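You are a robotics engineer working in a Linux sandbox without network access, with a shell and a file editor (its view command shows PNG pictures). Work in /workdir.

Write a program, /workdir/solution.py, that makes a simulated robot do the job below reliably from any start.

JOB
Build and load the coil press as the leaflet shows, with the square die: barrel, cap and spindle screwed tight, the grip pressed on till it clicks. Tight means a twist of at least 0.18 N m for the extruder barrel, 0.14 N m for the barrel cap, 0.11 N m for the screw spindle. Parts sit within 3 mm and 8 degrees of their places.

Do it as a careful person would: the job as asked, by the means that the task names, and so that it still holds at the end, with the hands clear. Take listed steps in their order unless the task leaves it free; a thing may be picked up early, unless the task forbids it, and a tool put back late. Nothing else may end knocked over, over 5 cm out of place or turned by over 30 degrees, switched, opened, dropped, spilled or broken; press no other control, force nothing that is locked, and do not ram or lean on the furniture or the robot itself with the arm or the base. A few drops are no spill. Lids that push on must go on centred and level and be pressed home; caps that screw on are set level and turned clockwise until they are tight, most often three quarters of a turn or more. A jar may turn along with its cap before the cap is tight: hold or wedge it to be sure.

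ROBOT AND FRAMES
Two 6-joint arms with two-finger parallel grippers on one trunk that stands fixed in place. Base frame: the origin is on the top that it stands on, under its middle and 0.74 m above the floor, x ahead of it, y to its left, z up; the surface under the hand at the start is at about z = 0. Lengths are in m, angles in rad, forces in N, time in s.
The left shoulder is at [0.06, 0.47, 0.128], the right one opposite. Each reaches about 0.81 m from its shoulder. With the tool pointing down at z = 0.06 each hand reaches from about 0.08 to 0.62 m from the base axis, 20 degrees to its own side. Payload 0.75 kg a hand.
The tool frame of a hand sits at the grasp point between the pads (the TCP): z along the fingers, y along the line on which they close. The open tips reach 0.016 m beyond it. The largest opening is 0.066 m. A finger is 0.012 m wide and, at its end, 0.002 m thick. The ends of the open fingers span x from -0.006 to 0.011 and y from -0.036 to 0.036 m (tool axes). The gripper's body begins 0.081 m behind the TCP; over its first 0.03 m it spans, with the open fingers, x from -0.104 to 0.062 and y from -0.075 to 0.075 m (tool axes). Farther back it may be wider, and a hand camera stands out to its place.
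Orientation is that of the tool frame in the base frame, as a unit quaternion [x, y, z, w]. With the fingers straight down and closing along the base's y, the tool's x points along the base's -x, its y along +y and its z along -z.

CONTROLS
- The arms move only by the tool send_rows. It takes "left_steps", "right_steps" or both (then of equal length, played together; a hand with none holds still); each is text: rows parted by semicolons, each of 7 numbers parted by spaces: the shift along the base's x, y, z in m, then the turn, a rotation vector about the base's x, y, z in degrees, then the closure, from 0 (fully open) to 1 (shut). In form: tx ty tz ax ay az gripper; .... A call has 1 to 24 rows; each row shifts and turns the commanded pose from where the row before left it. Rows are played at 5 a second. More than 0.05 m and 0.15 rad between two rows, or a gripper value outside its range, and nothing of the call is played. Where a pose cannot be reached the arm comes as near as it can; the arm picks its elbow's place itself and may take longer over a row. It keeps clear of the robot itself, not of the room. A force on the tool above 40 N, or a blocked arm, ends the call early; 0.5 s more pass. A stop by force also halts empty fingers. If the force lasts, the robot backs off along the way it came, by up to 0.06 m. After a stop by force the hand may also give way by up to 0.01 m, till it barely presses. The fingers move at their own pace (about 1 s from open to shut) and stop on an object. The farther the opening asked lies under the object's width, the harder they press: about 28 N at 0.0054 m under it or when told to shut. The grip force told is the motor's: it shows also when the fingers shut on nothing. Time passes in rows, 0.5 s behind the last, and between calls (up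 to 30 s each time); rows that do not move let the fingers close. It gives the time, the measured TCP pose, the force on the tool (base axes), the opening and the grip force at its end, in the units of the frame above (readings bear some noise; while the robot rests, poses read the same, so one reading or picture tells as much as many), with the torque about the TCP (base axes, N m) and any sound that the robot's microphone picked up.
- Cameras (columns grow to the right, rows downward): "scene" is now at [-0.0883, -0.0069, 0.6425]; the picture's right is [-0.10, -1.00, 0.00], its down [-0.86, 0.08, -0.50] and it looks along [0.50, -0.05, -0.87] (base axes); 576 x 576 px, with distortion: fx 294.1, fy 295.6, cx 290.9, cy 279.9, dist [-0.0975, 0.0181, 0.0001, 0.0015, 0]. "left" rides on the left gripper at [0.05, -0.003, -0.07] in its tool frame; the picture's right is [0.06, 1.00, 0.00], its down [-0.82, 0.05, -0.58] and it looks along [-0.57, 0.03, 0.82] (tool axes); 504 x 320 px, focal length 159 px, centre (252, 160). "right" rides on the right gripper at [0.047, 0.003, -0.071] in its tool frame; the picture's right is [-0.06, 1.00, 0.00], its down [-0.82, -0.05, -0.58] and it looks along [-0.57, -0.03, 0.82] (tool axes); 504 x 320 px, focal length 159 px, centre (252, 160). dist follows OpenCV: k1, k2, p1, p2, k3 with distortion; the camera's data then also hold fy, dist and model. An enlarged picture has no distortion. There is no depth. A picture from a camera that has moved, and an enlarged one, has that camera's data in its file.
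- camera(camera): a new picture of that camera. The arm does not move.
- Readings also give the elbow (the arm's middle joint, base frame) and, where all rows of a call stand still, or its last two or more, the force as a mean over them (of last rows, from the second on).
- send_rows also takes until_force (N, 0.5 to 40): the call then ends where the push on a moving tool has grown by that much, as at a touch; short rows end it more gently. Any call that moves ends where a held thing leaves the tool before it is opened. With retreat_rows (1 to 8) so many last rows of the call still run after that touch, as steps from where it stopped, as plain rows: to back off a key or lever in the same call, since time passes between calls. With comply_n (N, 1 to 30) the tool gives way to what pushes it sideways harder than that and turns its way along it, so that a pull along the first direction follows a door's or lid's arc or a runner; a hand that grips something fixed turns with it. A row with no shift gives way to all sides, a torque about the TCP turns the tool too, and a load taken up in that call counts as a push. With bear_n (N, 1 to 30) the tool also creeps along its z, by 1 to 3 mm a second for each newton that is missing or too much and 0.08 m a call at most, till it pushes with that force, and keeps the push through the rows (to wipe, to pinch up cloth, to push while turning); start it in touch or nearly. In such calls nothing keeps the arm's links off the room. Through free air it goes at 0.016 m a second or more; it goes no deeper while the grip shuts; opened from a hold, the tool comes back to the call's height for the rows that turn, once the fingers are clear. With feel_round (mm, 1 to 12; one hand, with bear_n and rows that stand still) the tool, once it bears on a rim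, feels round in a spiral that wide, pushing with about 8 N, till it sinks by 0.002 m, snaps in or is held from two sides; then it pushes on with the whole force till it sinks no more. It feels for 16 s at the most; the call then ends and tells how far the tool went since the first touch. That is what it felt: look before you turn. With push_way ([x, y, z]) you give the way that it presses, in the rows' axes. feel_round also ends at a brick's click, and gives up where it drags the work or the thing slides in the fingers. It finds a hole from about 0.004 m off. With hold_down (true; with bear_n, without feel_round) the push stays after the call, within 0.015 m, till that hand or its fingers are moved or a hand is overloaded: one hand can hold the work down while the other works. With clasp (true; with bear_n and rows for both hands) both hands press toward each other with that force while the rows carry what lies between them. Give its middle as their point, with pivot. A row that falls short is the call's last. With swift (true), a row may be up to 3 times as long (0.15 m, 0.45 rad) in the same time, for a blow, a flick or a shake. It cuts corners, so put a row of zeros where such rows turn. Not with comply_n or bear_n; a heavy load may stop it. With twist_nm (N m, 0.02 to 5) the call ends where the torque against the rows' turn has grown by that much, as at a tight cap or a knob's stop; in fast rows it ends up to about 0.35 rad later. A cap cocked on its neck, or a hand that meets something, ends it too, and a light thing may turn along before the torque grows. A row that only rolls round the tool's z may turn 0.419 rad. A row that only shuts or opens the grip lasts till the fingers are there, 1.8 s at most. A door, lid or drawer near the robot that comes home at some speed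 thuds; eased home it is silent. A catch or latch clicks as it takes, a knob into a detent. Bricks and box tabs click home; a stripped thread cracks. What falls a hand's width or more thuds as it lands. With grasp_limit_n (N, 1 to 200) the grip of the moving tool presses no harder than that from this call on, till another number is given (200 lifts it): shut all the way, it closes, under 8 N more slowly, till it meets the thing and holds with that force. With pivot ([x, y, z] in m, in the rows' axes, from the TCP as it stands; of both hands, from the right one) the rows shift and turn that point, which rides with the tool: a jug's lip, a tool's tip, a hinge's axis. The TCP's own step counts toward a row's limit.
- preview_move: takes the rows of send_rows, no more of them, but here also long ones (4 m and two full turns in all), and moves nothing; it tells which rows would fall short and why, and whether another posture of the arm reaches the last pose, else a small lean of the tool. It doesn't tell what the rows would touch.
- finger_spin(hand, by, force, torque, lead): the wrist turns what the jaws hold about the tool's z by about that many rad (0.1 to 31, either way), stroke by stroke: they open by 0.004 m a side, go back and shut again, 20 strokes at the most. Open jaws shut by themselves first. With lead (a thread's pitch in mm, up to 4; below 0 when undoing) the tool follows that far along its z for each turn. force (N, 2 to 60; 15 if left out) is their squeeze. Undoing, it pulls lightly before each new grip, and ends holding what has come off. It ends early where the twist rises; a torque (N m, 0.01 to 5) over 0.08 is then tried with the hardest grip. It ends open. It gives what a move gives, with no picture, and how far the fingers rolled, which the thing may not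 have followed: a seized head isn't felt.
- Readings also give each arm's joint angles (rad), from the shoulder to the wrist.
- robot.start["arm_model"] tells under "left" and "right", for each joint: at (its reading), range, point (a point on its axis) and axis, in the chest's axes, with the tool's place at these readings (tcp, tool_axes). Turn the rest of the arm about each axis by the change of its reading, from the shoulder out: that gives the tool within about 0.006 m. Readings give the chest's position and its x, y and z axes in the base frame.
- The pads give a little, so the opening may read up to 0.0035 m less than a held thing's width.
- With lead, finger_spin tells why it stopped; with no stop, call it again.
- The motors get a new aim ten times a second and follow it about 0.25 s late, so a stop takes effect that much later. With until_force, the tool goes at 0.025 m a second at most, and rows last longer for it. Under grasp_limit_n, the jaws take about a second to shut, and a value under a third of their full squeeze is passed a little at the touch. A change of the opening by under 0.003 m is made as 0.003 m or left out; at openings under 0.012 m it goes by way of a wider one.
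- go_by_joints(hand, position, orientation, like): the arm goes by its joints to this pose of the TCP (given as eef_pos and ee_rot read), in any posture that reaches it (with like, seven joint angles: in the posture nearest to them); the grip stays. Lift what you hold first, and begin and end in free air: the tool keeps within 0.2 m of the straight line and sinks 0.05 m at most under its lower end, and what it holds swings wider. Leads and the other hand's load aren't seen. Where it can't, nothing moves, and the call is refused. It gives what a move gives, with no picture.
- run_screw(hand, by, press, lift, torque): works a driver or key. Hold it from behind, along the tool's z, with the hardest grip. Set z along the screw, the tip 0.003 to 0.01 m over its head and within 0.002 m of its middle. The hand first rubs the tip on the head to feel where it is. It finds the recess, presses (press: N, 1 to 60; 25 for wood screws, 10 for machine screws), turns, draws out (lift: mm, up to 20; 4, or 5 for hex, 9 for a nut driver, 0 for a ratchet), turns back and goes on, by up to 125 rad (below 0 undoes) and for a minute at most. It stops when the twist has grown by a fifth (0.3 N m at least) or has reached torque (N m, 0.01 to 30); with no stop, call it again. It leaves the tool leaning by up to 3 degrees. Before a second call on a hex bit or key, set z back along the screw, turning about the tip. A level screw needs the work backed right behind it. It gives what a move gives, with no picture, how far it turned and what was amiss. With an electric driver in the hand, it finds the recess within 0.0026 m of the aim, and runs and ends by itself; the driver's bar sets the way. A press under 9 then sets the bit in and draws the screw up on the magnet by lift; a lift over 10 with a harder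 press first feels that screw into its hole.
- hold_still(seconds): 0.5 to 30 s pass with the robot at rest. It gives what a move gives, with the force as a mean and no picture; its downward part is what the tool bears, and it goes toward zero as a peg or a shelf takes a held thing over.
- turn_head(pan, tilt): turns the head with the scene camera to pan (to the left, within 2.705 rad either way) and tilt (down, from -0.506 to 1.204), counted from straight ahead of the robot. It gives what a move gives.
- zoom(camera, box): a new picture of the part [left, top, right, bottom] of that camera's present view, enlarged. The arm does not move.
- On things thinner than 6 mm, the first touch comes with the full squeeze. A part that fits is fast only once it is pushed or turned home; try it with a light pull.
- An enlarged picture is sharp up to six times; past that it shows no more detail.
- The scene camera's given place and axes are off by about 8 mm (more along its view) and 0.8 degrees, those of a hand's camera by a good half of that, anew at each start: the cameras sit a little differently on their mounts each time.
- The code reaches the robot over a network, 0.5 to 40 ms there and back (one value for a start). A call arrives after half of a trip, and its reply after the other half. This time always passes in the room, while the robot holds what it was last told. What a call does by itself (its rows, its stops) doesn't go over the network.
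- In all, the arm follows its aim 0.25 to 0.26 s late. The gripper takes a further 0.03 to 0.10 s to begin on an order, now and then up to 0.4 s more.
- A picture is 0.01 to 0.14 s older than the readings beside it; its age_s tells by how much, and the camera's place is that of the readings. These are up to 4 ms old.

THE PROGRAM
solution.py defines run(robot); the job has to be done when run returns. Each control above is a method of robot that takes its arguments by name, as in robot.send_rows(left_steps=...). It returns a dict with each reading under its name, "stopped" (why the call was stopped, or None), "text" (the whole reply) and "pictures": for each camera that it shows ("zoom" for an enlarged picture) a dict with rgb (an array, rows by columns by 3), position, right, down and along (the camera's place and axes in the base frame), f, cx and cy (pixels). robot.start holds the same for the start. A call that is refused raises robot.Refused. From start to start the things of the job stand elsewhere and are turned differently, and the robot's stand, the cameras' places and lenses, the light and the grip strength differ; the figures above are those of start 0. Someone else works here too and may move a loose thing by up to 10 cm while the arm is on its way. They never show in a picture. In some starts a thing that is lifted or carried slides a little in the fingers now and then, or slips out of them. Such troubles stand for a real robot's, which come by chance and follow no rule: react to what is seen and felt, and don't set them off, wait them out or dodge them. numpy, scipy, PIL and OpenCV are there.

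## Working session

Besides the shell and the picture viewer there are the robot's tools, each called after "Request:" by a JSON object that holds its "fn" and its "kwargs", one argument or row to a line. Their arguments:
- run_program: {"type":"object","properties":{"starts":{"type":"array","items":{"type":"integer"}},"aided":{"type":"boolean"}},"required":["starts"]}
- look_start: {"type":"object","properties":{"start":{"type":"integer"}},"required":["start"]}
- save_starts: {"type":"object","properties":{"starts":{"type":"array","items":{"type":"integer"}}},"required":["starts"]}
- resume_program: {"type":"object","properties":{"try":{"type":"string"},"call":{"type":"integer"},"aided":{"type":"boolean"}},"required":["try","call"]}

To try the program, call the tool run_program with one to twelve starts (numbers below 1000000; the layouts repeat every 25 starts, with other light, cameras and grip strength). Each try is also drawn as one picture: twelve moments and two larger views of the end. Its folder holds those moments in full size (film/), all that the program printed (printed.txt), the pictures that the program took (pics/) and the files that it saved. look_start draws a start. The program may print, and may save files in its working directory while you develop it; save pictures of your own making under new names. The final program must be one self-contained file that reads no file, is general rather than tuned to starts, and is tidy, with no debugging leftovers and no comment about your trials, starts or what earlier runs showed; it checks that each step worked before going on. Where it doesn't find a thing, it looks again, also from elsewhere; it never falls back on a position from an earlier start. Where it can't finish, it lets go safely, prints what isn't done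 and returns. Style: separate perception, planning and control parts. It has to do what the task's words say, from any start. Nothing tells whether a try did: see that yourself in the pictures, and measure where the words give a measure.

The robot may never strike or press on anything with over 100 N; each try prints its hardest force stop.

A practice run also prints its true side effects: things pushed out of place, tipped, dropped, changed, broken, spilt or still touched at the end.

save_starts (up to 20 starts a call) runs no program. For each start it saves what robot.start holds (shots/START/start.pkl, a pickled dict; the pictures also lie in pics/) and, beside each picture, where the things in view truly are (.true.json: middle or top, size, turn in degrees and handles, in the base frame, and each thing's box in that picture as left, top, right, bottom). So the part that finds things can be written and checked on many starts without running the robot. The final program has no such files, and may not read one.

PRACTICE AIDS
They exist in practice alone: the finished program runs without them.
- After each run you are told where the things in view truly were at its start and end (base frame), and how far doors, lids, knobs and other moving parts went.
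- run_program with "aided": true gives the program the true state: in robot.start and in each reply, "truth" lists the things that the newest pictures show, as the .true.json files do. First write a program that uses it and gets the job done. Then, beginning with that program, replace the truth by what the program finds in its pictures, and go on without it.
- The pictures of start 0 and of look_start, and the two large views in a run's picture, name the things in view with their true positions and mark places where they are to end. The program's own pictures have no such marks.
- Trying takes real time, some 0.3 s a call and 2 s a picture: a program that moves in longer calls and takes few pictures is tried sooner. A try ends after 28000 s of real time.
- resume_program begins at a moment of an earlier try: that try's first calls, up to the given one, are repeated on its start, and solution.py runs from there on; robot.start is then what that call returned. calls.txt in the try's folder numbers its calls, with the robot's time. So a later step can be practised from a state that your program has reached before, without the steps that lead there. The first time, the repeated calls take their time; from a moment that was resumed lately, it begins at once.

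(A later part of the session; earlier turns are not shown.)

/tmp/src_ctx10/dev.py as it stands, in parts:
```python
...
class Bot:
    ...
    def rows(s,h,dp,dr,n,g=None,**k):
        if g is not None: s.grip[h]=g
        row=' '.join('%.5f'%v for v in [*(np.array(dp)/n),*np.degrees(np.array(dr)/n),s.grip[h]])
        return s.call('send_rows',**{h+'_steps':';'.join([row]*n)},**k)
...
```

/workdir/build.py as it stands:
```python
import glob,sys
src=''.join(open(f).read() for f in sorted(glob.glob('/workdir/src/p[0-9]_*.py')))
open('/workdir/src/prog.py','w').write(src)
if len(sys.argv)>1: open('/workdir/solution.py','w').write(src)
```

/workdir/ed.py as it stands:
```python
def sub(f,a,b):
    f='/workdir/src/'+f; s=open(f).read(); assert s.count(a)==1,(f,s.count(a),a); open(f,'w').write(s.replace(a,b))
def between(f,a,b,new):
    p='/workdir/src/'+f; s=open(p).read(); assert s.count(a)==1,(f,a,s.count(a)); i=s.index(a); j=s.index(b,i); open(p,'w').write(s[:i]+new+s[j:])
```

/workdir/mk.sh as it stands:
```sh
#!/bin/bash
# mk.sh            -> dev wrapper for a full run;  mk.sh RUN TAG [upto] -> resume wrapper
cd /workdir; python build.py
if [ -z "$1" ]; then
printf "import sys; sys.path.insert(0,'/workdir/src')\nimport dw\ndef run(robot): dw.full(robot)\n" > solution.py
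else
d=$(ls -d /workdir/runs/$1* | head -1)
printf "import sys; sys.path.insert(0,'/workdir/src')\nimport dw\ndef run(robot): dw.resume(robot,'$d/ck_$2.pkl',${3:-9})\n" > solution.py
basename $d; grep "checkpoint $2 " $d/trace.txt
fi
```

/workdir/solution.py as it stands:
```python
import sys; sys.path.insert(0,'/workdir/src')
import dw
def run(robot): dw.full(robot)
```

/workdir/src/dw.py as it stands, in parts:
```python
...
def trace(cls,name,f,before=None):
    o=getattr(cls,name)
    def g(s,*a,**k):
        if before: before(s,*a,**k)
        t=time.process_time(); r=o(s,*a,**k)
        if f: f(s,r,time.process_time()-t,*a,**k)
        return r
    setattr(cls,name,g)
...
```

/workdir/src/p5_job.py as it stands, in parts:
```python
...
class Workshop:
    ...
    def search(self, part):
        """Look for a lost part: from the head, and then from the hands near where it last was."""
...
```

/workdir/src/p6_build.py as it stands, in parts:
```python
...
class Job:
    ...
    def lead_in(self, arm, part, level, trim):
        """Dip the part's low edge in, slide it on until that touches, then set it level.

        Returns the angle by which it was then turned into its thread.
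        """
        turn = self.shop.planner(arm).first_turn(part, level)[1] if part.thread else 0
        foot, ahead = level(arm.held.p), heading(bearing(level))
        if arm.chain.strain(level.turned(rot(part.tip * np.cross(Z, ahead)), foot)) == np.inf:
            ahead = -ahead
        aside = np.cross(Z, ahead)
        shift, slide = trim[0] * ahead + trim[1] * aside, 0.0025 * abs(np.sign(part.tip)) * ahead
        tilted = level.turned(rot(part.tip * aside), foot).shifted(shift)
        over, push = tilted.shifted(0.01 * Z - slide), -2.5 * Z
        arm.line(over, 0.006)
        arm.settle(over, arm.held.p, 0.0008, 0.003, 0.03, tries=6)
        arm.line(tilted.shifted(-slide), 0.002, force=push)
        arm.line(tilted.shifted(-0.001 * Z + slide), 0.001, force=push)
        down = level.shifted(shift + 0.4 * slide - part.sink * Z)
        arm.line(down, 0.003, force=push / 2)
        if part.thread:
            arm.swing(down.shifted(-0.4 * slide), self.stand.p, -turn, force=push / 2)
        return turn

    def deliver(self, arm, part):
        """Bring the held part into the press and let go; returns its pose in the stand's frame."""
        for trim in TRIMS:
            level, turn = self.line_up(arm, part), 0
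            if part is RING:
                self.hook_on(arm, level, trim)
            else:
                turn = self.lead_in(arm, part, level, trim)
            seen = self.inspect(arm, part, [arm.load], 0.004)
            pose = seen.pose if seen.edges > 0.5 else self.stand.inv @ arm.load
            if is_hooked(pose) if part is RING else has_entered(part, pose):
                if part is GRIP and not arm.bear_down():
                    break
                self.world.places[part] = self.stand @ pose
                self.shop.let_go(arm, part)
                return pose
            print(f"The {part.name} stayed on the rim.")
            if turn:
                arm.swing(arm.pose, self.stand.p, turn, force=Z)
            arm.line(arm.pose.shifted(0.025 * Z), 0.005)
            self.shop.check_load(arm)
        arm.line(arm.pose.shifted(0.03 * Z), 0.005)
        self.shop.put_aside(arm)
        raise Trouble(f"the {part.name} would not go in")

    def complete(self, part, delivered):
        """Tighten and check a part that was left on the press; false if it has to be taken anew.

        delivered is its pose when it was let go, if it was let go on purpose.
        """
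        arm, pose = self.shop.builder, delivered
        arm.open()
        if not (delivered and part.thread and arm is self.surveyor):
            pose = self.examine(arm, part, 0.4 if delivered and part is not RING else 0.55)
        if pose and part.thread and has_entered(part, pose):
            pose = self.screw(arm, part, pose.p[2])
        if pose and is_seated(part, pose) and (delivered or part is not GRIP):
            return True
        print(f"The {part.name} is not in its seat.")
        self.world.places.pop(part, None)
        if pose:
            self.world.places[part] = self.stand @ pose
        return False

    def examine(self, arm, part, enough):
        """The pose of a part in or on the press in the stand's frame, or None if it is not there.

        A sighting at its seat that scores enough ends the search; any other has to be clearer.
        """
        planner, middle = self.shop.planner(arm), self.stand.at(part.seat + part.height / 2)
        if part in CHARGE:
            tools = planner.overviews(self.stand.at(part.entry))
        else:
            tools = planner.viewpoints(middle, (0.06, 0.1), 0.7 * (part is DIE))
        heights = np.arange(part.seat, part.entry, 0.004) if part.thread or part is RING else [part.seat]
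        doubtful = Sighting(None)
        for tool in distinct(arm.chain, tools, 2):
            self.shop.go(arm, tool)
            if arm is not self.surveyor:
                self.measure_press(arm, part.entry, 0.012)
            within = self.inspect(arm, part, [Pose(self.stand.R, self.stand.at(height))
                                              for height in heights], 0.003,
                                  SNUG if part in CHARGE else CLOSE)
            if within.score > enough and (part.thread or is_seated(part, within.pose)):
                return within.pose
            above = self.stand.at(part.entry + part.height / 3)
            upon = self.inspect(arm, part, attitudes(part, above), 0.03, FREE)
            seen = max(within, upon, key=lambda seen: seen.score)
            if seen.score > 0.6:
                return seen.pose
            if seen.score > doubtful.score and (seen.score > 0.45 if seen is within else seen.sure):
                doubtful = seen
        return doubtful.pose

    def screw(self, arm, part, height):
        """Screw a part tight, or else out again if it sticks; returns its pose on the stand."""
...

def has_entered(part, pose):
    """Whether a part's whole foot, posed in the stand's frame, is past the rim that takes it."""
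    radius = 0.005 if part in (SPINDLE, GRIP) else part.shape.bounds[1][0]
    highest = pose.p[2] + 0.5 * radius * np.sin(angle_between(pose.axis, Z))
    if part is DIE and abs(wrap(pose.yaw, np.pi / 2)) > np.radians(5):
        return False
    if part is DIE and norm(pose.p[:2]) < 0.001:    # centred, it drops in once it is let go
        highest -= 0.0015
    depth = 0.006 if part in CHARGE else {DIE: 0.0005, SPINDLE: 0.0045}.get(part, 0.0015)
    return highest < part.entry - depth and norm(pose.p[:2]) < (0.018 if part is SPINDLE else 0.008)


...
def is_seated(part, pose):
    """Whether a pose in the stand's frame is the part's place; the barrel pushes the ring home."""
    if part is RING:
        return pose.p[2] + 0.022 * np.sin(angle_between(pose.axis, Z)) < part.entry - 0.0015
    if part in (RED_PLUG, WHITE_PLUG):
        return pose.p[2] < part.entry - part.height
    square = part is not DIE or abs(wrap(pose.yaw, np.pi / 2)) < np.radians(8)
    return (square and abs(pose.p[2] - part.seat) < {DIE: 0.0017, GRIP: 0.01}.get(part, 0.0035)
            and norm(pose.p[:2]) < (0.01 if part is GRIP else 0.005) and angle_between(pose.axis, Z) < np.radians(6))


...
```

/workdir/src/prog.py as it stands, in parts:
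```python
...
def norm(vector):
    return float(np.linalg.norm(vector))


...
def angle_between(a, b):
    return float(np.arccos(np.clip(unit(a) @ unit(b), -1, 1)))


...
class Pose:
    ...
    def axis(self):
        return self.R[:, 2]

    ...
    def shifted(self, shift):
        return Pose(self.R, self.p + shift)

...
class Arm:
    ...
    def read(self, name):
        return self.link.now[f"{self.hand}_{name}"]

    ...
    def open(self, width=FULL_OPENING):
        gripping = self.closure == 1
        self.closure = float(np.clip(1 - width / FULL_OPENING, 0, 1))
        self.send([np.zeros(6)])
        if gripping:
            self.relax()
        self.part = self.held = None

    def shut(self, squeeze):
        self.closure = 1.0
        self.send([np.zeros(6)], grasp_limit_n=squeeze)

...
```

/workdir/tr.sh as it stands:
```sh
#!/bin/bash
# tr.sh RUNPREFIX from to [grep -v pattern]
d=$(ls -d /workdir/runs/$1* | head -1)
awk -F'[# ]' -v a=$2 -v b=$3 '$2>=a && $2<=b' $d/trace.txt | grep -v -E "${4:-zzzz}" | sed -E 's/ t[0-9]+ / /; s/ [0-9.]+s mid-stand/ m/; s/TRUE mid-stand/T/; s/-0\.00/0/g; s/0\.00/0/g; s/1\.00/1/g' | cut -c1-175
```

```bash
cd /workdir && ./tr.sh 060_start244 108 133 | grep -v "place \|delivery" | cut -c1-165; echo; ./tr.sh 060_start342 108 160 | grep -v "place \|delivery\|foot\|held" | cut -c1-165
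```

```text
#108  c23 r square die [576.7 -310.6 17.5](-0.01 0 1) e0.90 c1 s0.90 d [0.7 -0.8 0.9] m [57.8 -244.5 9.9] T [61.0 -243.0 11.0] y90 t0
#111 shut 200 op 35.3 F 32
#113  c24 r square die [576.5 -308.9 59.4](-0.01 -0.01 1) e0.82 c1 s0.75 d [-0.7 -1.3 -0.0] m [57.6 -242.9 51.9] T [61.0 -241.0 52.0] y89 t1
#113 held [9.4 -0.1 20.0](-0.52 -0.01 -0.85) op 0.0353
#113 picked held [9.4 -0.1 20.0](-0.52 -0.01 -0.85) op 0.0353
#115  c25 r stand [518.8 -65.6 12.0](0 -0.01 1) e0.73 c1 s0.59 d [-0.2 0.2 -0.1] 0.5s
#117  c26 r square die [519.0 -69.1 96.8](0.01 0.01 1) e0.87 c1 s0.78 d [-0.2 -0.2 0.0] m [0.4 -2.9 89.3] T [1.0 -2.0 89.0] y152 t1
#117 held [9.6 -0.1 19.9](-0.53 -0.01 -0.85) op 0.0353
#117 LEAD r square die lean 32 stretch 0.88 [0.0 0.0]
#118     foot [-1.6 -0.8 79.7] aim [-1.9 -1.7 78.0] tilt 0.15 F [-20 -18  -5]
#119     foot [-1.6 -0.9 78.0] aim [-1.9 -1.6 78.1] tilt 0.15 F [-21 -19  -5]
#120     foot [-1.5 -1.4 66.0] aim [-1.9 -1.7 68.0] tilt 0.15 F [12 13 15]
#121     foot [-0.4 -0.6 64.7] aim [1.9 1.7 67.0] tilt 0.17 F [-22 -20  -1]
#122     foot [0.5 -0.3 67.4] aim [0.7 0.7 63.0] tilt 0 F [18 15  3]
#122 led in 0 [0.5 -0.3 67.4] tilt 0 F [18. 15.  3.] op 35.3
#123  c27 r square die [519.9 -65.8 79.8](-0.12 -0.11 0.99) e0.80 c1 s0.73 d [0.2 0.1 0.4] m [0.7 -0.2 72.3] T [1.0 0.0 72.0] y151 t9
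#123   on press [-0.9 -0.8 67.9](0.05 0.15 0.99) yaw -91
#123 >> The square die stayed on the rim.
#125  c28 r square die [519.4 -66.6 105.4](-0.12 -0.10 0.99) e0.82 c1 s0.76 d [0.3 0.2 0.3] m [0.1 -0.9 97.9] T [0.0 0.0 98.0] y151 t9
#125 held [8.5 -0.1 20.1](-0.38 -0.01 -0.93) op 0.0353
#125   ferry right 1.0 s cost 2.0
#125 LAY r square die [392.8 -382.0 12.0](0 0 1)
#128  c29 r square die [393.9 -381.6 53.0](-0.01 0 1) e0.91 c1 s0.83 d [-0.0 0.0 -0.1] m [-124.9 -315.5 45.5] T [-121.0 -317.0 45.0] y90 t0
#128 held [8.6 -0.1 20.2](-0.38 -0.01 -0.93) op 0.0353
#132 >> Trouble: the square die sat awry in the fingers.

#108 shut 200 op 35.7 F 33
#110  c24 r square die [584.0 -296.0 55.1](0 0 1) e0.88 c1 s0.81 d [-0.1 0.7 -0.2] m [121.4 -159.1 48.0] T [122.0 -157.0 48.0] y90 t0
#112  c25 r stand [462.9 -136.1 11.5](0 -0.01 1) e0.77 c1 s0.71 d [0.3 0.6 -0.1] 0.4s
#114  c26 r square die [465.0 -139.4 99.2](0 0 1) e0.85 c1 s0.77 d [-0.2 -0.0 0.2] m [2.1 -2.8 92.3] T [2.0 -3.0 91.0] y79 t0
#114 LEAD r square die lean 15 stretch 0.83 [0.0 0.0]
#119 led in 0 [0.5 0.8 67.1] tilt 0.01 F [14. 14.  4.] op 35.7
#120  c27 r square die [464.1 -135.6 78.6](-0.10 -0.02 0.99) e0.77 c1 s0.72 d [0.3 0.0 -0.0] m [0.7 0.8 71.6] T [0.0 1.0 71.0] y79 t5
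#120   on press [-1.0 -1.2 67.1](0.09 0.04 0.99) yaw -89
#120 >> The square die stayed on the rim.
#122  c28 r square die [462.8 -133.7 101.6](-0.09 -0.02 1) e0.88 c1 s0.82 d [0.1 0.0 0.1] m [-0.5 2.7 94.6] T [-1.0 3.0 94.0] y79 t5
#124  c29 r stand [462.9 -136.4 11.5](0 -0.01 1) e0.74 c1 s0.70 d [-0.1 -0.1 0.1] 0.5s
#126  c30 r square die [465.0 -136.9 97.2](0 0.01 1) e0.86 c1 s0.79 d [-0.0 -0.0 0.1] m [2.3 -0.0 90.2] T [2.0 0.0 90.0] y79 t1
#126 LEAD r square die lean 10 stretch 0.86 [2.0 0.0]
#131 led in 0 [0.6 0.1 66.7] tilt 0 F [16. 15.  4.] op 35.7
#132  c31 r square die [463.8 -136.7 78.6](-0.09 -0.01 1) e0.81 c1 s0.77 d [0.1 0.0 0.3] m [0.7 0.1 71.5] T [0.0 0.0 71.0] y79 t5
#132   on press [-1.1 -0.4 67.1](0.09 0.03 1) yaw -89
#132 >> The square die stayed on the rim.
#134  c32 r square die [462.7 -136.1 102.0](-0.09 -0.01 1) e0.85 c1 s0.78 d [0.0 -0.0 0.4] m [-0.4 0.7 95.0] T [-1.0 1.0 94.0] y80 t5
#136  c33 r stand [462.8 -136.8 11.4](0 -0.01 1) e0.73 c1 s0.71 d [0.0 -0.1 -0.1] 0.4s
#138  c34 r square die [465.1 -140.7 99.4](0 0 1) e0.87 c1 s0.80 d [-0.0 0.0 0.1] m [2.5 -3.6 92.5] T [2.0 -4.0 92.0] y78 t0
#138 LEAD r square die lean 4 stretch 0.88 [-2.0 0.0]
#144 led in 0 [-0.6 0.7 68.1] tilt 0.01 F [19. 14.  6.] op 35.3
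#145  c35 r square die [462.9 -136.3 79.5](-0.15 -0.03 0.99) e0.78 c1 s0.73 d [0.3 0.0 -0.1] m [-0.3 0.7 72.5] T [-1.0 0.0 72.0] y79 t9
#145   on press [-0.2 -0.9 68.1](0.15 0.06 0.99) yaw -90
#145 >> The square die stayed on the rim.
#147  c36 r square die [462.4 -134.3 103.3](-0.14 -0.03 0.99) e0.86 c1 s0.77 d [0.2 0.0 0.1] m [-0.8 2.8 96.3] T [-1.0 3.0 96.0] y79 t8
#151  c37 r stand [462.7 -136.1 11.7](0.01 -0.01 1) e0.75 c1 s0.75 d [0.4 0.9 0.3] 0.6s
#153  c38 r square die [461.5 -138.5 97.8](0 0 1) e0.84 c1 s0.77 d [0.0 0.0 0.1] m [-1.6 -2.0 90.6] T [-2.0 -2.0 90.0] y-102 t0
#153 LEAD r square die lean 4 stretch 0.87 [0.0 1.3]
#157 led in 0 [0.6 -0.8 65.4] tilt 0.01 F [-15. -14.  -2.] op 35.3
#158  c39 r square die [463.5 -137.2 76.9](0.01 -0.01 1) e0.77 c1 s0.70 d [-0.2 0.0 -0.2] m [0.4 -0.8 69.7] T [0.0 -1.0 70.0] y-101 t1
#158   on press [-0.5 0.6 65.2](-0.01 0 1) yaw 90
```

```bash
cd /workdir && cat > exp/t1.py <<'E'
import glob,re,sys,numpy as np
key=sys.argv[1]; rows=[]
for rd in sorted(sum((glob.glob('/workdir/runs/%s*'%a) for a in sys.argv[2:]),[])):
    L=open(rd+'/trace.txt').read().split('\n')
    for i,l in enumerate(L):
        if 'LEAD' in l and key in l:
            F=[];j=i+1
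            while j<len(L) and 'led in' not in L[j] and 'LEAD' not in L[j]:
                m=re.search(r'foot \[(.*?)\] aim \[(.*?)\]',L[j])
                if m: F.append([float(x) for x in (m[1]+' '+m[2]).split()])
                j+=1
            if len(F)<4 or j+3>=len(L): continue
            F=np.array(F); k=-4 if key in('barrel','cap','spindle') else -3
            a=F[k+1,3:5]-F[k,3:5]; a/=np.hypot(*a)+1e-9
            op=re.search(r'on press \[(.*?)\]\((.*?)\)',L[j+2]); ok='rim' not in L[j+3]
            tl=np.degrees(np.arccos(min(1,np.sqrt(1-sum(float(x)**2 for x in op[2].split()[:2]))))) if op else -1
            rows.append((F[k+1,2],'%s l%s z %.1f %.1f %.1f x %.1f %.1f %.1f t%.0f %s'%(rd[-3:],l.split('lean ')[1].split()[0],*F[k:,2][:3],*(F[k:,:2]@a)[:3],tl,'' if ok else 'RIM')))
R=[r for _,r in sorted(rows)]; h=(len(R)+1)//2
for a,b in zip(R[:h],R[h:]+['']): print('%-58s|%s'%(a,b))
E
python exp/t1.py die 054 055 060
```

```text
216 l34 z 64.5 64.1 64.7 x -2.3 -0.9 0.7 t1               |235 l24 z 67.8 65.1 65.1 x -5.1 -0.6 -0.6 t1 
324 l33 z 66.4 64.1 64.5 x -2.1 0.4 0.6 t1                |244 l31 z 67.0 65.1 66.4 x -2.7 -0.8 -0.6 t5 
180 l40 z 64.4 64.3 65.2 x -3.0 -1.8 -0.2 t2              |309 l32 z 67.1 65.1 64.8 x -3.8 -0.8 0.0 t0 
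223 l24 z 66.4 64.5 64.6 x -2.0 -0.5 1.0 t0               |212 l39 z 67.6 65.2 66.1 x -4.2 -0.6 0.4 t4 
326 l32 z 66.4 64.5 65.2 x -3.0 -1.3 0.1 t2               |220 l32 z 67.4 65.4 65.4 x -4.4 -0.8 -0.0 t2 
229 l39 z 66.8 64.6 65.8 x -3.5 -1.0 -1.2 t4              |335 l23 z 68.3 65.4 65.4 x -5.3 -0.3 -0.5 t1 
179 l40 z 66.6 64.7 65.0 x -2.6 0.1 -0.1 t2               |221 l32 z 67.1 65.6 66.4 x -3.2 -0.8 -0.3 t4 
224 l32 z 67.6 64.7 64.5 x -5.4 -0.2 -0.2 t0              |240 l40 z 66.8 65.6 66.6 x -2.1 0.4 0.2 t6 RIM
244 l31 z 67.1 64.7 67.1 x -2.8 -1.0 0.1 t9 RIM           |242 l9 z 67.0 65.6 65.2 x -1.8 0.6 1.6 t2 
244 l32 z 66.0 64.7 67.4 x -2.1 -0.7 0.2 t9 RIM           |356 l41 z 67.4 65.6 67.1 x -3.2 -0.9 -0.0 t5 
365 l40 z 65.2 64.7 65.2 x -2.0 -0.5 1.6 t0               |181 l41 z 67.1 65.8 66.5 x -2.1 1.0 0.6 t4 
244 l31 z 66.7 64.8 66.6 x -2.5 -1.2 0.7 t6 RIM           |244 l32 z 66.2 65.9 67.6 x -2.6 -0.8 0.0 t9 RIM
301 l33 z 66.8 64.8 65.1 x -3.4 -0.3 0.5 t1               |185 l24 z 67.2 66.2 67.5 x -2.8 0.2 0.3 t7 RIM
337 l40 z 66.6 64.8 65.8 x -2.3 -0.7 0.3 t2               |167 l15 z 66.5 66.5 65.7 x -2.9 -0.1 -0.5 t3 
218 l40 z 67.3 64.9 65.4 x -2.2 -0.6 0.3 t1               |342 l15 z 67.5 66.5 67.1 x -2.7 0.2 0.6 t6 RIM
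238 l15 z 66.9 64.9 64.7 x -2.5 -0.4 0.3 t1               |233 l0 z 66.8 66.8 65.9 x -2.1 0.8 1.1 t2 
240 l34 z 65.1 64.9 65.3 x -1.7 -0.1 1.1 t2               |342 l10 z 66.8 67.1 66.7 x -1.2 0.5 0.6 t5 RIM
339 l41 z 66.9 64.9 65.0 x -3.1 -0.5 0.0 t1               |242 l15 z 67.3 67.4 67.3 x -4.0 1.3 0.9 t7 RIM
211 l32 z 66.1 65.0 65.1 x -3.1 -1.1 -0.1 t2              |185 l25 z 67.8 67.5 66.9 x -3.7 -1.1 -0.1 t5 
239 l40 z 67.1 65.0 64.8 x -3.1 -0.7 -0.5 t1              |244 l31 z 67.8 67.5 65.7 x -3.7 -0.6 -0.1 t2 
188 l15 z 68.0 65.1 65.4 x -4.8 -0.1 -0.3 t2              |342 l4 z 67.6 67.7 68.1 x -4.6 0.2 -0.5 t9 RIM
227 l32 z 66.8 65.1 65.5 x -2.3 -0.6 0.4 t2               |342 l4 z 69.5 68.4 65.4 x -2.3 -0.3 -0.5 t1 
230 l39 z 66.6 65.1 64.9 x -3.4 -1.3 -0.7 t1              |
```

```bash
cd /workdir && for k in plug piston cap barrel; do echo $k $(python exp/t1.py $k 055 060 | tr '|' '\n' | grep -c " z "); python exp/t1.py $k 055 060 | tr '|' '\n' | grep RIM; done; python exp/t1.py grip 055 060; ./tr.sh 060_start244 668 712 | grep -v "place \|delivery\|foot\|held" | cut -c1-165;  ./tr.sh 060_start335 560 591 | grep -v "place \|delivery\|foot\|held" | cut -c1-165
```

```text
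plug 43
335 l56 z 137.9 141.1 144.4 x -0.3 2.4 2.6 t1 RIM
piston 20
cap 20
barrel 42
235 l57 z 217.8 206.2 205.2 x -2.3 2.1 1.6 t1             |244 l65 z 218.3 210.8 206.8 x -5.7 0.9 -0.3 t5 
239 l47 z 211.8 206.7 206.7 x -2.6 0.6 -0.2 t2            |326 l51 z 217.8 211.2 204.7 x -3.7 1.0 0.3 t0 
230 l52 z 219.7 208.0 206.4 x -3.6 0.3 -0.3 t2            |337 l52 z 219.5 211.3 209.3 x -3.7 0.0 -0.2 t1 
227 l46 z 219.1 208.7 206.2 x -3.1 0.7 0.1 t1             |324 l53 z 219.8 211.5 207.0 x -1.9 2.7 2.3 t2 
229 l57 z 215.2 208.8 204.1 x -0.6 2.5 2.2 t1             |223 l40 z 220.6 211.8 207.9 x -4.0 0.3 -0.6 t4 
230 l51 z 209.8 208.8 208.8 x -3.7 0.0 -0.8 t1            |342 l24 z 221.0 214.2 208.2 x -3.8 -0.1 -0.2 t2 
365 l57 z 216.4 208.8 205.5 x -2.5 1.0 0.1 t1             |242 l23 z 220.4 214.5 207.5 x -4.1 -0.8 -0.8 t2 
335 l59 z 221.4 208.9 207.8 x -4.0 0.5 0.2 t1             |233 l16 z 219.5 214.7 206.6 x -4.6 -0.1 -0.1 t1 
239 l52 z 209.1 209.1 208.9 x -4.0 0.4 -1.0 t1            |238 l1 z 221.0 215.4 207.3 x -1.9 -1.4 -1.1 t1 
301 l46 z 219.6 209.2 206.0 x -4.2 0.4 0.2 t1             |324 l47 z 218.9 218.8 218.9 x -2.8 1.3 2.1 t1 RIM
240 l52 z 219.0 209.3 206.4 x -3.5 0.6 0.1 t2             |244 l65 z 220.2 220.8 219.1 x 0.8 5.2 4.6 t2 RIM
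356 l51 z 216.9 210.5 203.6 x -3.0 2.6 1.6 t0             |244 l60 z 224.6 223.4 223.2 x -3.7 0.3 0.8 t5 RIM
224 l52 z 219.4 210.6 206.3 x -3.3 1.2 1.2 t0             |
#672 led in 1 [0.9 -1.9 160.4] tilt 0.02 F [-16.  12.   3.] op 26.9
#673  c122 l crew spindle [517.6 -62.4 171.2](0 -0.07 1) e0.66 c1 s0.62 d [0.1 0.4 -0.5] m [0.2 -1.0 198.9] T [-2.0 -1.0 199.0] y159 t4
#673   on press [0.7 -1.5 160.0](-0.03 0.06 1) yaw 136
#673 >> The screw spindle stayed on the rim.
#676  c123 l crew spindle [512.1 -65.1 188.7](0.06 -0.04 1) e0.70 c1 s0.64 d [-1.5 0.6 -0.7] m [-2.9 -2.8 216.4] T [-4.0 -2.0 218.0] y-144 t5
#678  c124 l stand [519.4 -65.8 11.4](0 0 1) e0.87 c1 s0.34 d [1.9 -1.7 0.2] 0.4s
#680  c125 l crew spindle [520.9 -64.1 189.1](0.01 0 1) e0.69 c1 s0.63 d [0.4 0.0 -0.1] m [2.5 1.2 216.7] T [3.0 1.0 218.0] y-159 t1
#680 LEAD l screw spindle lean 74 stretch 0.88 [2.0 0.0]
#691 TEXT ["left hand out of reach, approached as far as the arm can: row 4 (row 4: the arm can't take that pose from this posture; short by 0.021 m and 0.105 rad)"]
#691 led in 1 [1.5 -0.6 153.6] tilt 0.01 F [ 1. -5. -2.] op 26.9
#692  c126 l crew spindle [519.6 -65.8 165.2](-0.01 0.02 1) e0.71 c1 s0.64 d [-1.0 0.5 0.2] m [0.2 0.2 192.8] T [0.0 0.0 193.0] y-176 t0
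#692   on press [-0.7 0.1 153.8](0.02 -0.01 1) yaw 160
#700  c127 r stand [518.4 -68.9 12.9](0 0.01 1) e0.69 c1 s0.62 d [-0.6 -3.3 1.5] 0.5s
#701  c128 r crew spindle [515.5 -69.3 169.9](0.01 0.01 1) e0.45 c1 s0.47 d [-2.8 -1.6 15.1] m [-2.8 -1.6 196.1] T [0.0 0.0 193.0] y-176 t0
#701   on press [1.9 3.1 157.1](0 -0.01 1) yaw -0
#701 >> The screw spindle is not in its seat.
#704  c129 r crew spindle [499.5 -108.9 226.2](0.49 0.81 -0.31) e0.37 c0.96 s0.37 d [3.0 -8.2 5.2] m [0.1 -9.7 201.2] T [0.0 0.0 193.0] y-176 t0
#705  c130 r crew spindle [496.2 -113.1 218.5](0.50 0.86 -0.10) e0.35 c0.94 s0.37 d [-0.1 -10.5 5.7] m [-2.9 -12.0 201.7] T [0.0 0.0 193.0] y-176 t0
#710  c131 r crew spindle [569.9 -73.5 203.1](-0.93 0.11 0.36) e0.45 c1 s0.44 d [17.9 -0.1 8.1] m [15.1 -1.7 204.1] T [0.0 0.0 193.0] y-176 t0
#711  c132 r crew spindle [568.7 -74.9 203.4](-0.93 0.12 0.36) e0.45 c1 s0.44 d [16.7 -1.2 8.3] m [13.9 -2.8 204.4] T [0.0 0.0 193.0] y-176 t0
#711 >> Trouble: the screw spindle is not where it was seen.
#560  c95 l crew spindle [337.4 263.3 46.2](0.03 -0.99 0.15) e0.68 c1 s0.63 d [0.6 0.4 -1.8] m [-151.7 347.8 40.7] T [-149.0 346.0 40.0] y156 t80
#563  c96 l stand [489.6 -124.6 13.2](0 0.01 1) e0.86 c1 s0.38 d [-0.5 -1.2 1.9] 0.3s
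#565  c97 l crew spindle [490.3 -123.3 191.7](-0.01 0.01 1) e0.70 c1 s0.63 d [-0.3 0.6 0.0] m [-0.0 0.2 217.4] T [-1.0 -1.0 219.0] y165 t1
#565 LEAD l screw spindle lean 72 stretch 0.92 [0.0 0.0]
#571 led in 0.5 [1.7 1.3 152.2] tilt 0.01 F [-16.  16.   3.] op 27.3
#572  c98 l crew spindle [490.3 -121.8 164.9](0.01 0 1) e0.73 c1 s0.67 d [-0.7 0.1 -0.6] m [0.8 1.3 190.7] T [0.0 0.0 193.0] y136 t0
#572   on press [0.2 -1.3 151.7](-0.01 0 1) yaw 141
#580  c99 r stand [490.9 -123.4 13.3](0 0 1) e0.69 c1 s0.62 d [0.9 -0.2 0.1] 0.4s
#581  c100 r crew spindle [489.7 -123.3 169.5](-0.02 -0.02 1) e0.43 c1 s0.48 d [-1.9 -1.0 14.2] m [-1.9 -1.0 195.2] T [0.0 0.0 193.0] y136 t0
#581   on press [0.8 0.8 156.2](0.01 0.02 1) yaw -0
#581 >> The screw spindle is not in its seat.
#584  c101 r crew spindle [535.5 -95.9 203.5](-0.80 -0.48 0.36) e0.35 c0.99 s0.42 d [15.4 9.2 8.9] m [13.5 8.1 204.1] T [0.0 0.0 193.0] y136 t0
#585  c102 r crew spindle [472.9 -170.3 218.6](0.42 0.90 -0.08) e0.35 c0.93 s0.37 d [0.3 -11.1 6.8] m [-1.6 -12.1 201.9] T [0.0 0.0 193.0] y136 t0
#589  c103 r crew spindle [448.8 -135.7 223.2](0.87 0.40 -0.28) e0.35 c0.93 s0.36 d [-6.1 4.0 3.9] m [-8.0 2.9 199.1] T [0.0 0.0 193.0] y136 t0
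#590  c104 r crew spindle [452.2 -165.1 210.8](0.67 0.74 0.09) e0.34 c0.96 s0.35 d [-10.6 -12.4 5.9] m [-12.5 -13.4 201.0] T [0.0 0.0 193.0] y136 t0
#590 >> Trouble: the screw spindle is not where it was seen.
```

```bash
cd /workdir && cat > /tmp/e.py <<'E'
from ed import *
sub('p6_build.py','''        down = level.shifted(shift + 0.4 * slide - part.sink * Z)
''','''        down = level.shifted(shift + 0.4 * slide - part.sink * Z)
        if part is DIE:     # lightly held, it stays flat in its recess while the hand turns
            arm.shut(9)
''')
sub('p6_build.py','''            print(f"The {part.name} stayed on the rim.")
''','''            print(f"The {part.name} stayed on the rim.")
            arm.shut(part.squeeze)
''')
sub('p6_build.py','0.7 * (part is DIE))','0.7 * (part in (DIE, SPINDLE)))')
sub('p6_build.py','''        if pose and part.thread and has_entered(part, pose):
            pose = self.screw(arm, part, pose.p[2])
''','''        if pose and part.thread and (has_entered(part, pose) or part is SPINDLE and is_upright(pose)):
            pose = self.screw(arm, part, min(pose.p[2], part.entry - 0.006 * (part is SPINDLE)))
''')
sub('p6_build.py','''def has_entered(part, pose):''','''def is_upright(pose, aside=0.006):
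    """Whether a pose in the stand's frame stands on the press's axis."""
    return norm(pose.p[:2]) < aside and angle_between(pose.axis, Z) < np.radians(6)


def has_entered(part, pose):''')
sub('p6_build.py','''            and norm(pose.p[:2]) < (0.01 if part is GRIP else 0.005) and angle_between(pose.axis, Z) < np.radians(6))''','''            and is_upright(pose, 0.01 if part is GRIP else 0.005))''')
E
PYTHONPATH=. python /tmp/e.py && ./mk.sh 060_start342 1 2; grep "checkpoint 1 " runs/060_start244/trace.txt
```

```text
060_start342
#99 t251 checkpoint 1 call 99
#100 t245 checkpoint 1 call 100
```

Request:
{"fn": "resume_program", "kwargs": {
  "try": "060_start342",
  "call": 99,
  "aided": true
}}

```text
start 342: the program ran to its end; ended at 293 s after 27 calls; force stops 0; side effects: none; picture: runs/061_start342/film.png
truly, at the start (base frame, m): extruder stand middle [0.458, -0.138, 0.046], turned 168.0 degrees; sealing ring middle [0.49, -0.345, 0.023], turned 90.0 degrees; square die middle [0.58, -0.295, 0.023], turned 90.0 degrees; terracotta clay plug middle [0.413, 0.012, 0.024], turned 33.0 degrees; white clay plug middle [0.405, 0.127, 0.024], turned -30.0 degrees; extruder piston middle [0.664, 0.041, 0.01], turned 132.0 degrees; extruder barrel middle [0.388, -0.332, 0.032], turned 78.0 degrees; barrel cap middle [0.474, 0.154, 0.023], turned 17.0 degrees; screw spindle middle [0.475, 0.235, 0.024], turned -27.0 degrees; black hand grip middle [0.622, 0.198, 0.022], turned -170.0 degrees; coil press leaflet middle [0.245, -0.033, 0.133], turned 89.0 degrees; coil press ware board middle [0.51, -0.075, 0.02], turned 90.0 degrees; teal t-shirt middle [0.382, 0.415, 0.035], its own corners (two of the hem, then the upper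 outer ends) [[0.462, 0.409, 0.002], [0.383, 0.389, 0.001], [0.364, 0.513, 0.001], [0.442, 0.341, 0.003]], the middle of its top edge [0.289, 0.467, 0.002], 18% lying open; strap die middle [0.58, -0.225, 0.023], turned 90.0 degrees; blue towel middle [0.322, -0.541, 0.019], its own corners [[0.266, -0.623, 0.001], [0.216, -0.476, 0.002], [0.312, -0.466, 0.029], [0.437, -0.581, 0.001]], 25% lying open; round die middle [0.58, -0.365, 0.023], turned 90.0 degrees
truly, at the end (base frame, m): extruder stand middle [0.458, -0.138, 0.046], turned 168.0 degrees; sealing ring middle [0.457, -0.138, 0.065], turned 140.0 degrees; square die middle [0.458, -0.137, 0.082], turned 79.0 degrees; terracotta clay plug middle [0.413, 0.012, 0.024], turned 33.0 degrees; white clay plug middle [0.405, 0.127, 0.024], turned -30.0 degrees; extruder piston middle [0.664, 0.041, 0.01], turned 132.0 degrees; extruder barrel middle [0.388, -0.332, 0.032], turned 78.0 degrees; barrel cap middle [0.474, 0.154, 0.023], turned 17.0 degrees; screw spindle middle [0.475, 0.235, 0.024], turned -27.0 degrees; black hand grip middle [0.622, 0.198, 0.022], turned -170.0 degrees; coil press ware board middle [0.51, -0.075, 0.02], turned 90.0 degrees; coil press leaflet middle [0.245, -0.033, 0.133], turned 89.0 degrees; strap die middle [0.58, -0.225, 0.023], turned 90.0 degrees; teal t-shirt middle [0.382, 0.415, 0.035], its own corners (two of the hem, then the upper outer ends) [[0.462, 0.409, 0.002], [0.383, 0.389, 0.001], [0.364, 0.513, 0.001], [0.442, 0.341, 0.003]], the middle of its top edge [0.289, 0.467, 0.002], 18% lying open; folded teal t-shirt middle [0.546, 0.668, 0.031], turned 91.0 degrees; folded teal t-shirt middle [0.537, 0.663, 0.01], turned 89.0 degrees
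#126 The square die is in place.
```

```bash
cd /workdir && ./tr.sh 061_start342 112 160 | grep -v "place \|delivery\|held" | cut -c1-165; ./mk.sh 060_start244 1 2
```

```text
#112  c3 r stand [462.9 -135.9 11.6](0 -0.01 1) e0.78 c1 s0.72 d [0.4 0.7 0.1] 0.5s
#114  c4 r square die [461.8 -138.4 97.5](0.01 0.01 1) e0.86 c1 s0.80 d [-0.2 -0.0 0.2] m [-1.2 -1.9 90.3] T [-1.0 -2.0 90.0] y79 t1
#114 LEAD r square die lean 15 stretch 0.83 [0.0 0.0]
#115     foot [-2.2 0.5 78.0] aim [-2.5 -0.3 78.0] tilt 0.14 F [-16 -14  -5]
#116     foot [-2.6 0.1 78.2] aim [-2.5 -0.3 77.9] tilt 0.15 F [-16 -14  -5]
#117     foot [-2.5 -0.6 67.1] aim [-2.5 -0.3 68.0] tilt 0.16 F [ 9 10 18]
#118     foot [-0.6 0.4 65.3] aim [2.5 0.3 67.0] tilt 0.16 F [-22 -17   3]
#119 shut 9 op 36.0 F 11
#120     foot [0.4 0.8 66.0] aim [1.0 0.1 63.0] tilt 0.01 F [10  7  2]
#120 led in 0 [0.4 0.8 66.0] tilt 0.01 F [10.  7.  2.] op 36.0
#121  c5 r square die [463.8 -135.7 78.0](-0.07 -0.01 1) e0.77 c1 s0.70 d [0.0 0.0 0.3] m [0.4 0.8 70.9] T [0.0 1.0 71.0] y79 t4
#121   on press [-0.5 -0.9 66.4](0.06 0.02 1) yaw 180
#126  c6 r square die [463.5 -135.3 77.4](0 -0.01 1) e0.84 c1 s0.85 d [0.4 1.1 0.7] m [0.4 1.1 70.2] T [0.0 1.0 70.0] y79 t0
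#126   on press [-0.2 -1.2 65.7](0 0.01 1) yaw -0
#126 >> The square die is in place.
#126 checkpoint end call 126
#126 end wall 126 cpu 5 {'send_rows': array([ 20.  ,  27.37, 129.  ]), 'zoom': array([7.  , 2.66, 0.  ])}
060_start244
#100 t245 checkpoint 1 call 100
```

Request:
{"fn": "resume_program", "kwargs": {
  "try": "060_start244",
  "call": 100,
  "aided": true
}}

```text
start 244: the program ran to its end; ended at 292 s after 28 calls; force stops 0; side effects: none; picture: runs/062_start244/film.png
truly, at the start (base frame, m): extruder stand middle [0.519, -0.052, 0.046], turned -28.0 degrees; sealing ring middle [0.49, -0.345, 0.023], turned 90.0 degrees; square die middle [0.58, -0.295, 0.023], turned 90.0 degrees; terracotta clay plug middle [0.356, -0.119, 0.016], turned -87.0 degrees; white clay plug middle [0.638, 0.161, 0.024], turned 137.0 degrees; extruder piston middle [0.355, -0.045, 0.016], turned -88.0 degrees; extruder barrel middle [0.403, -0.254, 0.037], turned 98.0 degrees; barrel cap middle [0.418, 0.129, 0.023], turned -62.0 degrees; screw spindle middle [0.661, 0.323, 0.012], turned 7.0 degrees; black hand grip middle [0.517, 0.236, 0.022], turned -170.0 degrees; coil press leaflet middle [0.205, -0.061, 0.133], turned 99.0 degrees; folded teal t-shirt middle [0.545, 0.668, 0.031], turned 91.0 degrees; folded teal t-shirt middle [0.537, 0.663, 0.01], turned 89.0 degrees; coil press ware board middle [0.51, -0.075, 0.02], turned 90.0 degrees; teal t-shirt middle [0.382, 0.415, 0.035], its own corners (two of the hem, then the upper outer ends) [[0.462, 0.409, 0.002], [0.383, 0.389, 0.001], [0.364, 0.513, 0.001], [0.442, 0.342, 0.003]], the middle of its top edge [0.289, 0.467, 0.002], 18% lying open; strap die middle [0.58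, -0.225, 0.023], turned 90.0 degrees
truly, at the end (base frame, m): extruder stand middle [0.519, -0.052, 0.046], turned -28.0 degrees; sealing ring middle [0.52, -0.052, 0.065], turned 73.0 degrees; square die middle [0.52, -0.052, 0.082], turned 151.0 degrees; terracotta clay plug middle [0.356, -0.119, 0.016], turned -87.0 degrees; white clay plug middle [0.638, 0.161, 0.024], turned 137.0 degrees; extruder piston middle [0.355, -0.045, 0.016], turned -88.0 degrees; extruder barrel middle [0.427, -0.25, 0.037], turned 16.0 degrees; barrel cap middle [0.418, 0.129, 0.023], turned -62.0 degrees; screw spindle middle [0.661, 0.323, 0.012], turned 7.0 degrees; black hand grip middle [0.517, 0.236, 0.022], turned -170.0 degrees; coil press ware board middle [0.51, -0.075, 0.02], turned 90.0 degrees; strap die middle [0.58, -0.225, 0.023], turned 90.0 degrees; coil press leaflet middle [0.205, -0.061, 0.133], turned 99.0 degrees; round die middle [0.58, -0.365, 0.023], turned 90.0 degrees; teal t-shirt middle [0.382, 0.415, 0.035], its own corners (two of the hem, then the upper outer ends) [[0.462, 0.409, 0.002], [0.383, 0.389, 0.001], [0.364, 0.513, 0.001], [0.442, 0.342, 0.003]], the middle of its top edge [0.289, 0.467, 0.002], 18% lying open; folded teal t-shirt middle [0.545, 0.668, 0.031], turned 91.0 degrees
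#128 The square die is in place.
```

```bash
cd /workdir && ./tr.sh 062_start244 112 160 | grep -v "place \|delivery\|held" | cut -c1-165
```

```text
#113  c3 r square die [574.9 -309.6 59.3](-0.01 0.01 1) e0.85 c1 s0.77 d [-0.6 -0.6 0.0] m [56.0 -243.5 51.8] T [60.0 -242.0 52.0] y90 t0
#115  c4 r stand [519.1 -65.3 11.9](0 -0.01 1) e0.71 c1 s0.67 d [0.2 0.5 -0.2] 0.4s
#117  c5 r square die [518.0 -64.1 99.7](0.01 0 1) e0.87 c1 s0.79 d [-0.1 -0.1 -0.0] m [-0.9 1.8 92.3] T [-1.0 2.0 92.0] y152 t1
#117 LEAD r square die lean 31 stretch 0.88 [0.0 0.0]
#118     foot [-1.3 -1.8 78.7] aim [-1.9 -1.7 78.0] tilt 0.15 F [-20 -18  -6]
#119     foot [-1.9 -1.8 66.4] aim [-1.9 -1.7 68.0] tilt 0.15 F [14 13 14]
#120     foot [-0.5 -0.6 64.9] aim [1.9 1.7 67.0] tilt 0.17 F [-24 -22   1]
#121 shut 9 op 36.0 F 11
#122     foot [0.3 -0.5 65.1] aim [0.7 0.7 63.0] tilt 0.01 F [16 16  2]
#122 led in 0 [0.3 -0.5 65.1] tilt 0.01 F [16. 16.  2.] op 36.0
#123  c6 r square die [519.2 -66.4 77.4](-0.02 -0.04 1) e0.89 c1 s0.77 d [-0.2 -0.2 0.4] m [0.1 -0.7 70.1] T [1.0 0.0 70.0] y151 t2
#123   on press [-0.4 0.4 65.6](0 0.04 1) yaw -91
#128  c7 r square die [519.7 -66.1 77.3](0 -0.01 1) e0.85 c1 s0.85 d [0.7 -0.2 0.4] m [0.7 -0.2 69.9] T [1.0 0.0 70.0] y151 t0
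#128   on press [-0.8 -0.2 65.4](0 0.01 1) yaw -1
#128 >> The square die is in place.
#128 checkpoint end call 128
#128 end wall 130 cpu 6 {'send_rows': array([ 20.  ,  27.15, 149.  ]), 'zoom': array([8.  , 3.32, 0.  ])}
```

```bash
cd /workdir && ./mk.sh
```

```text
(no output)
```

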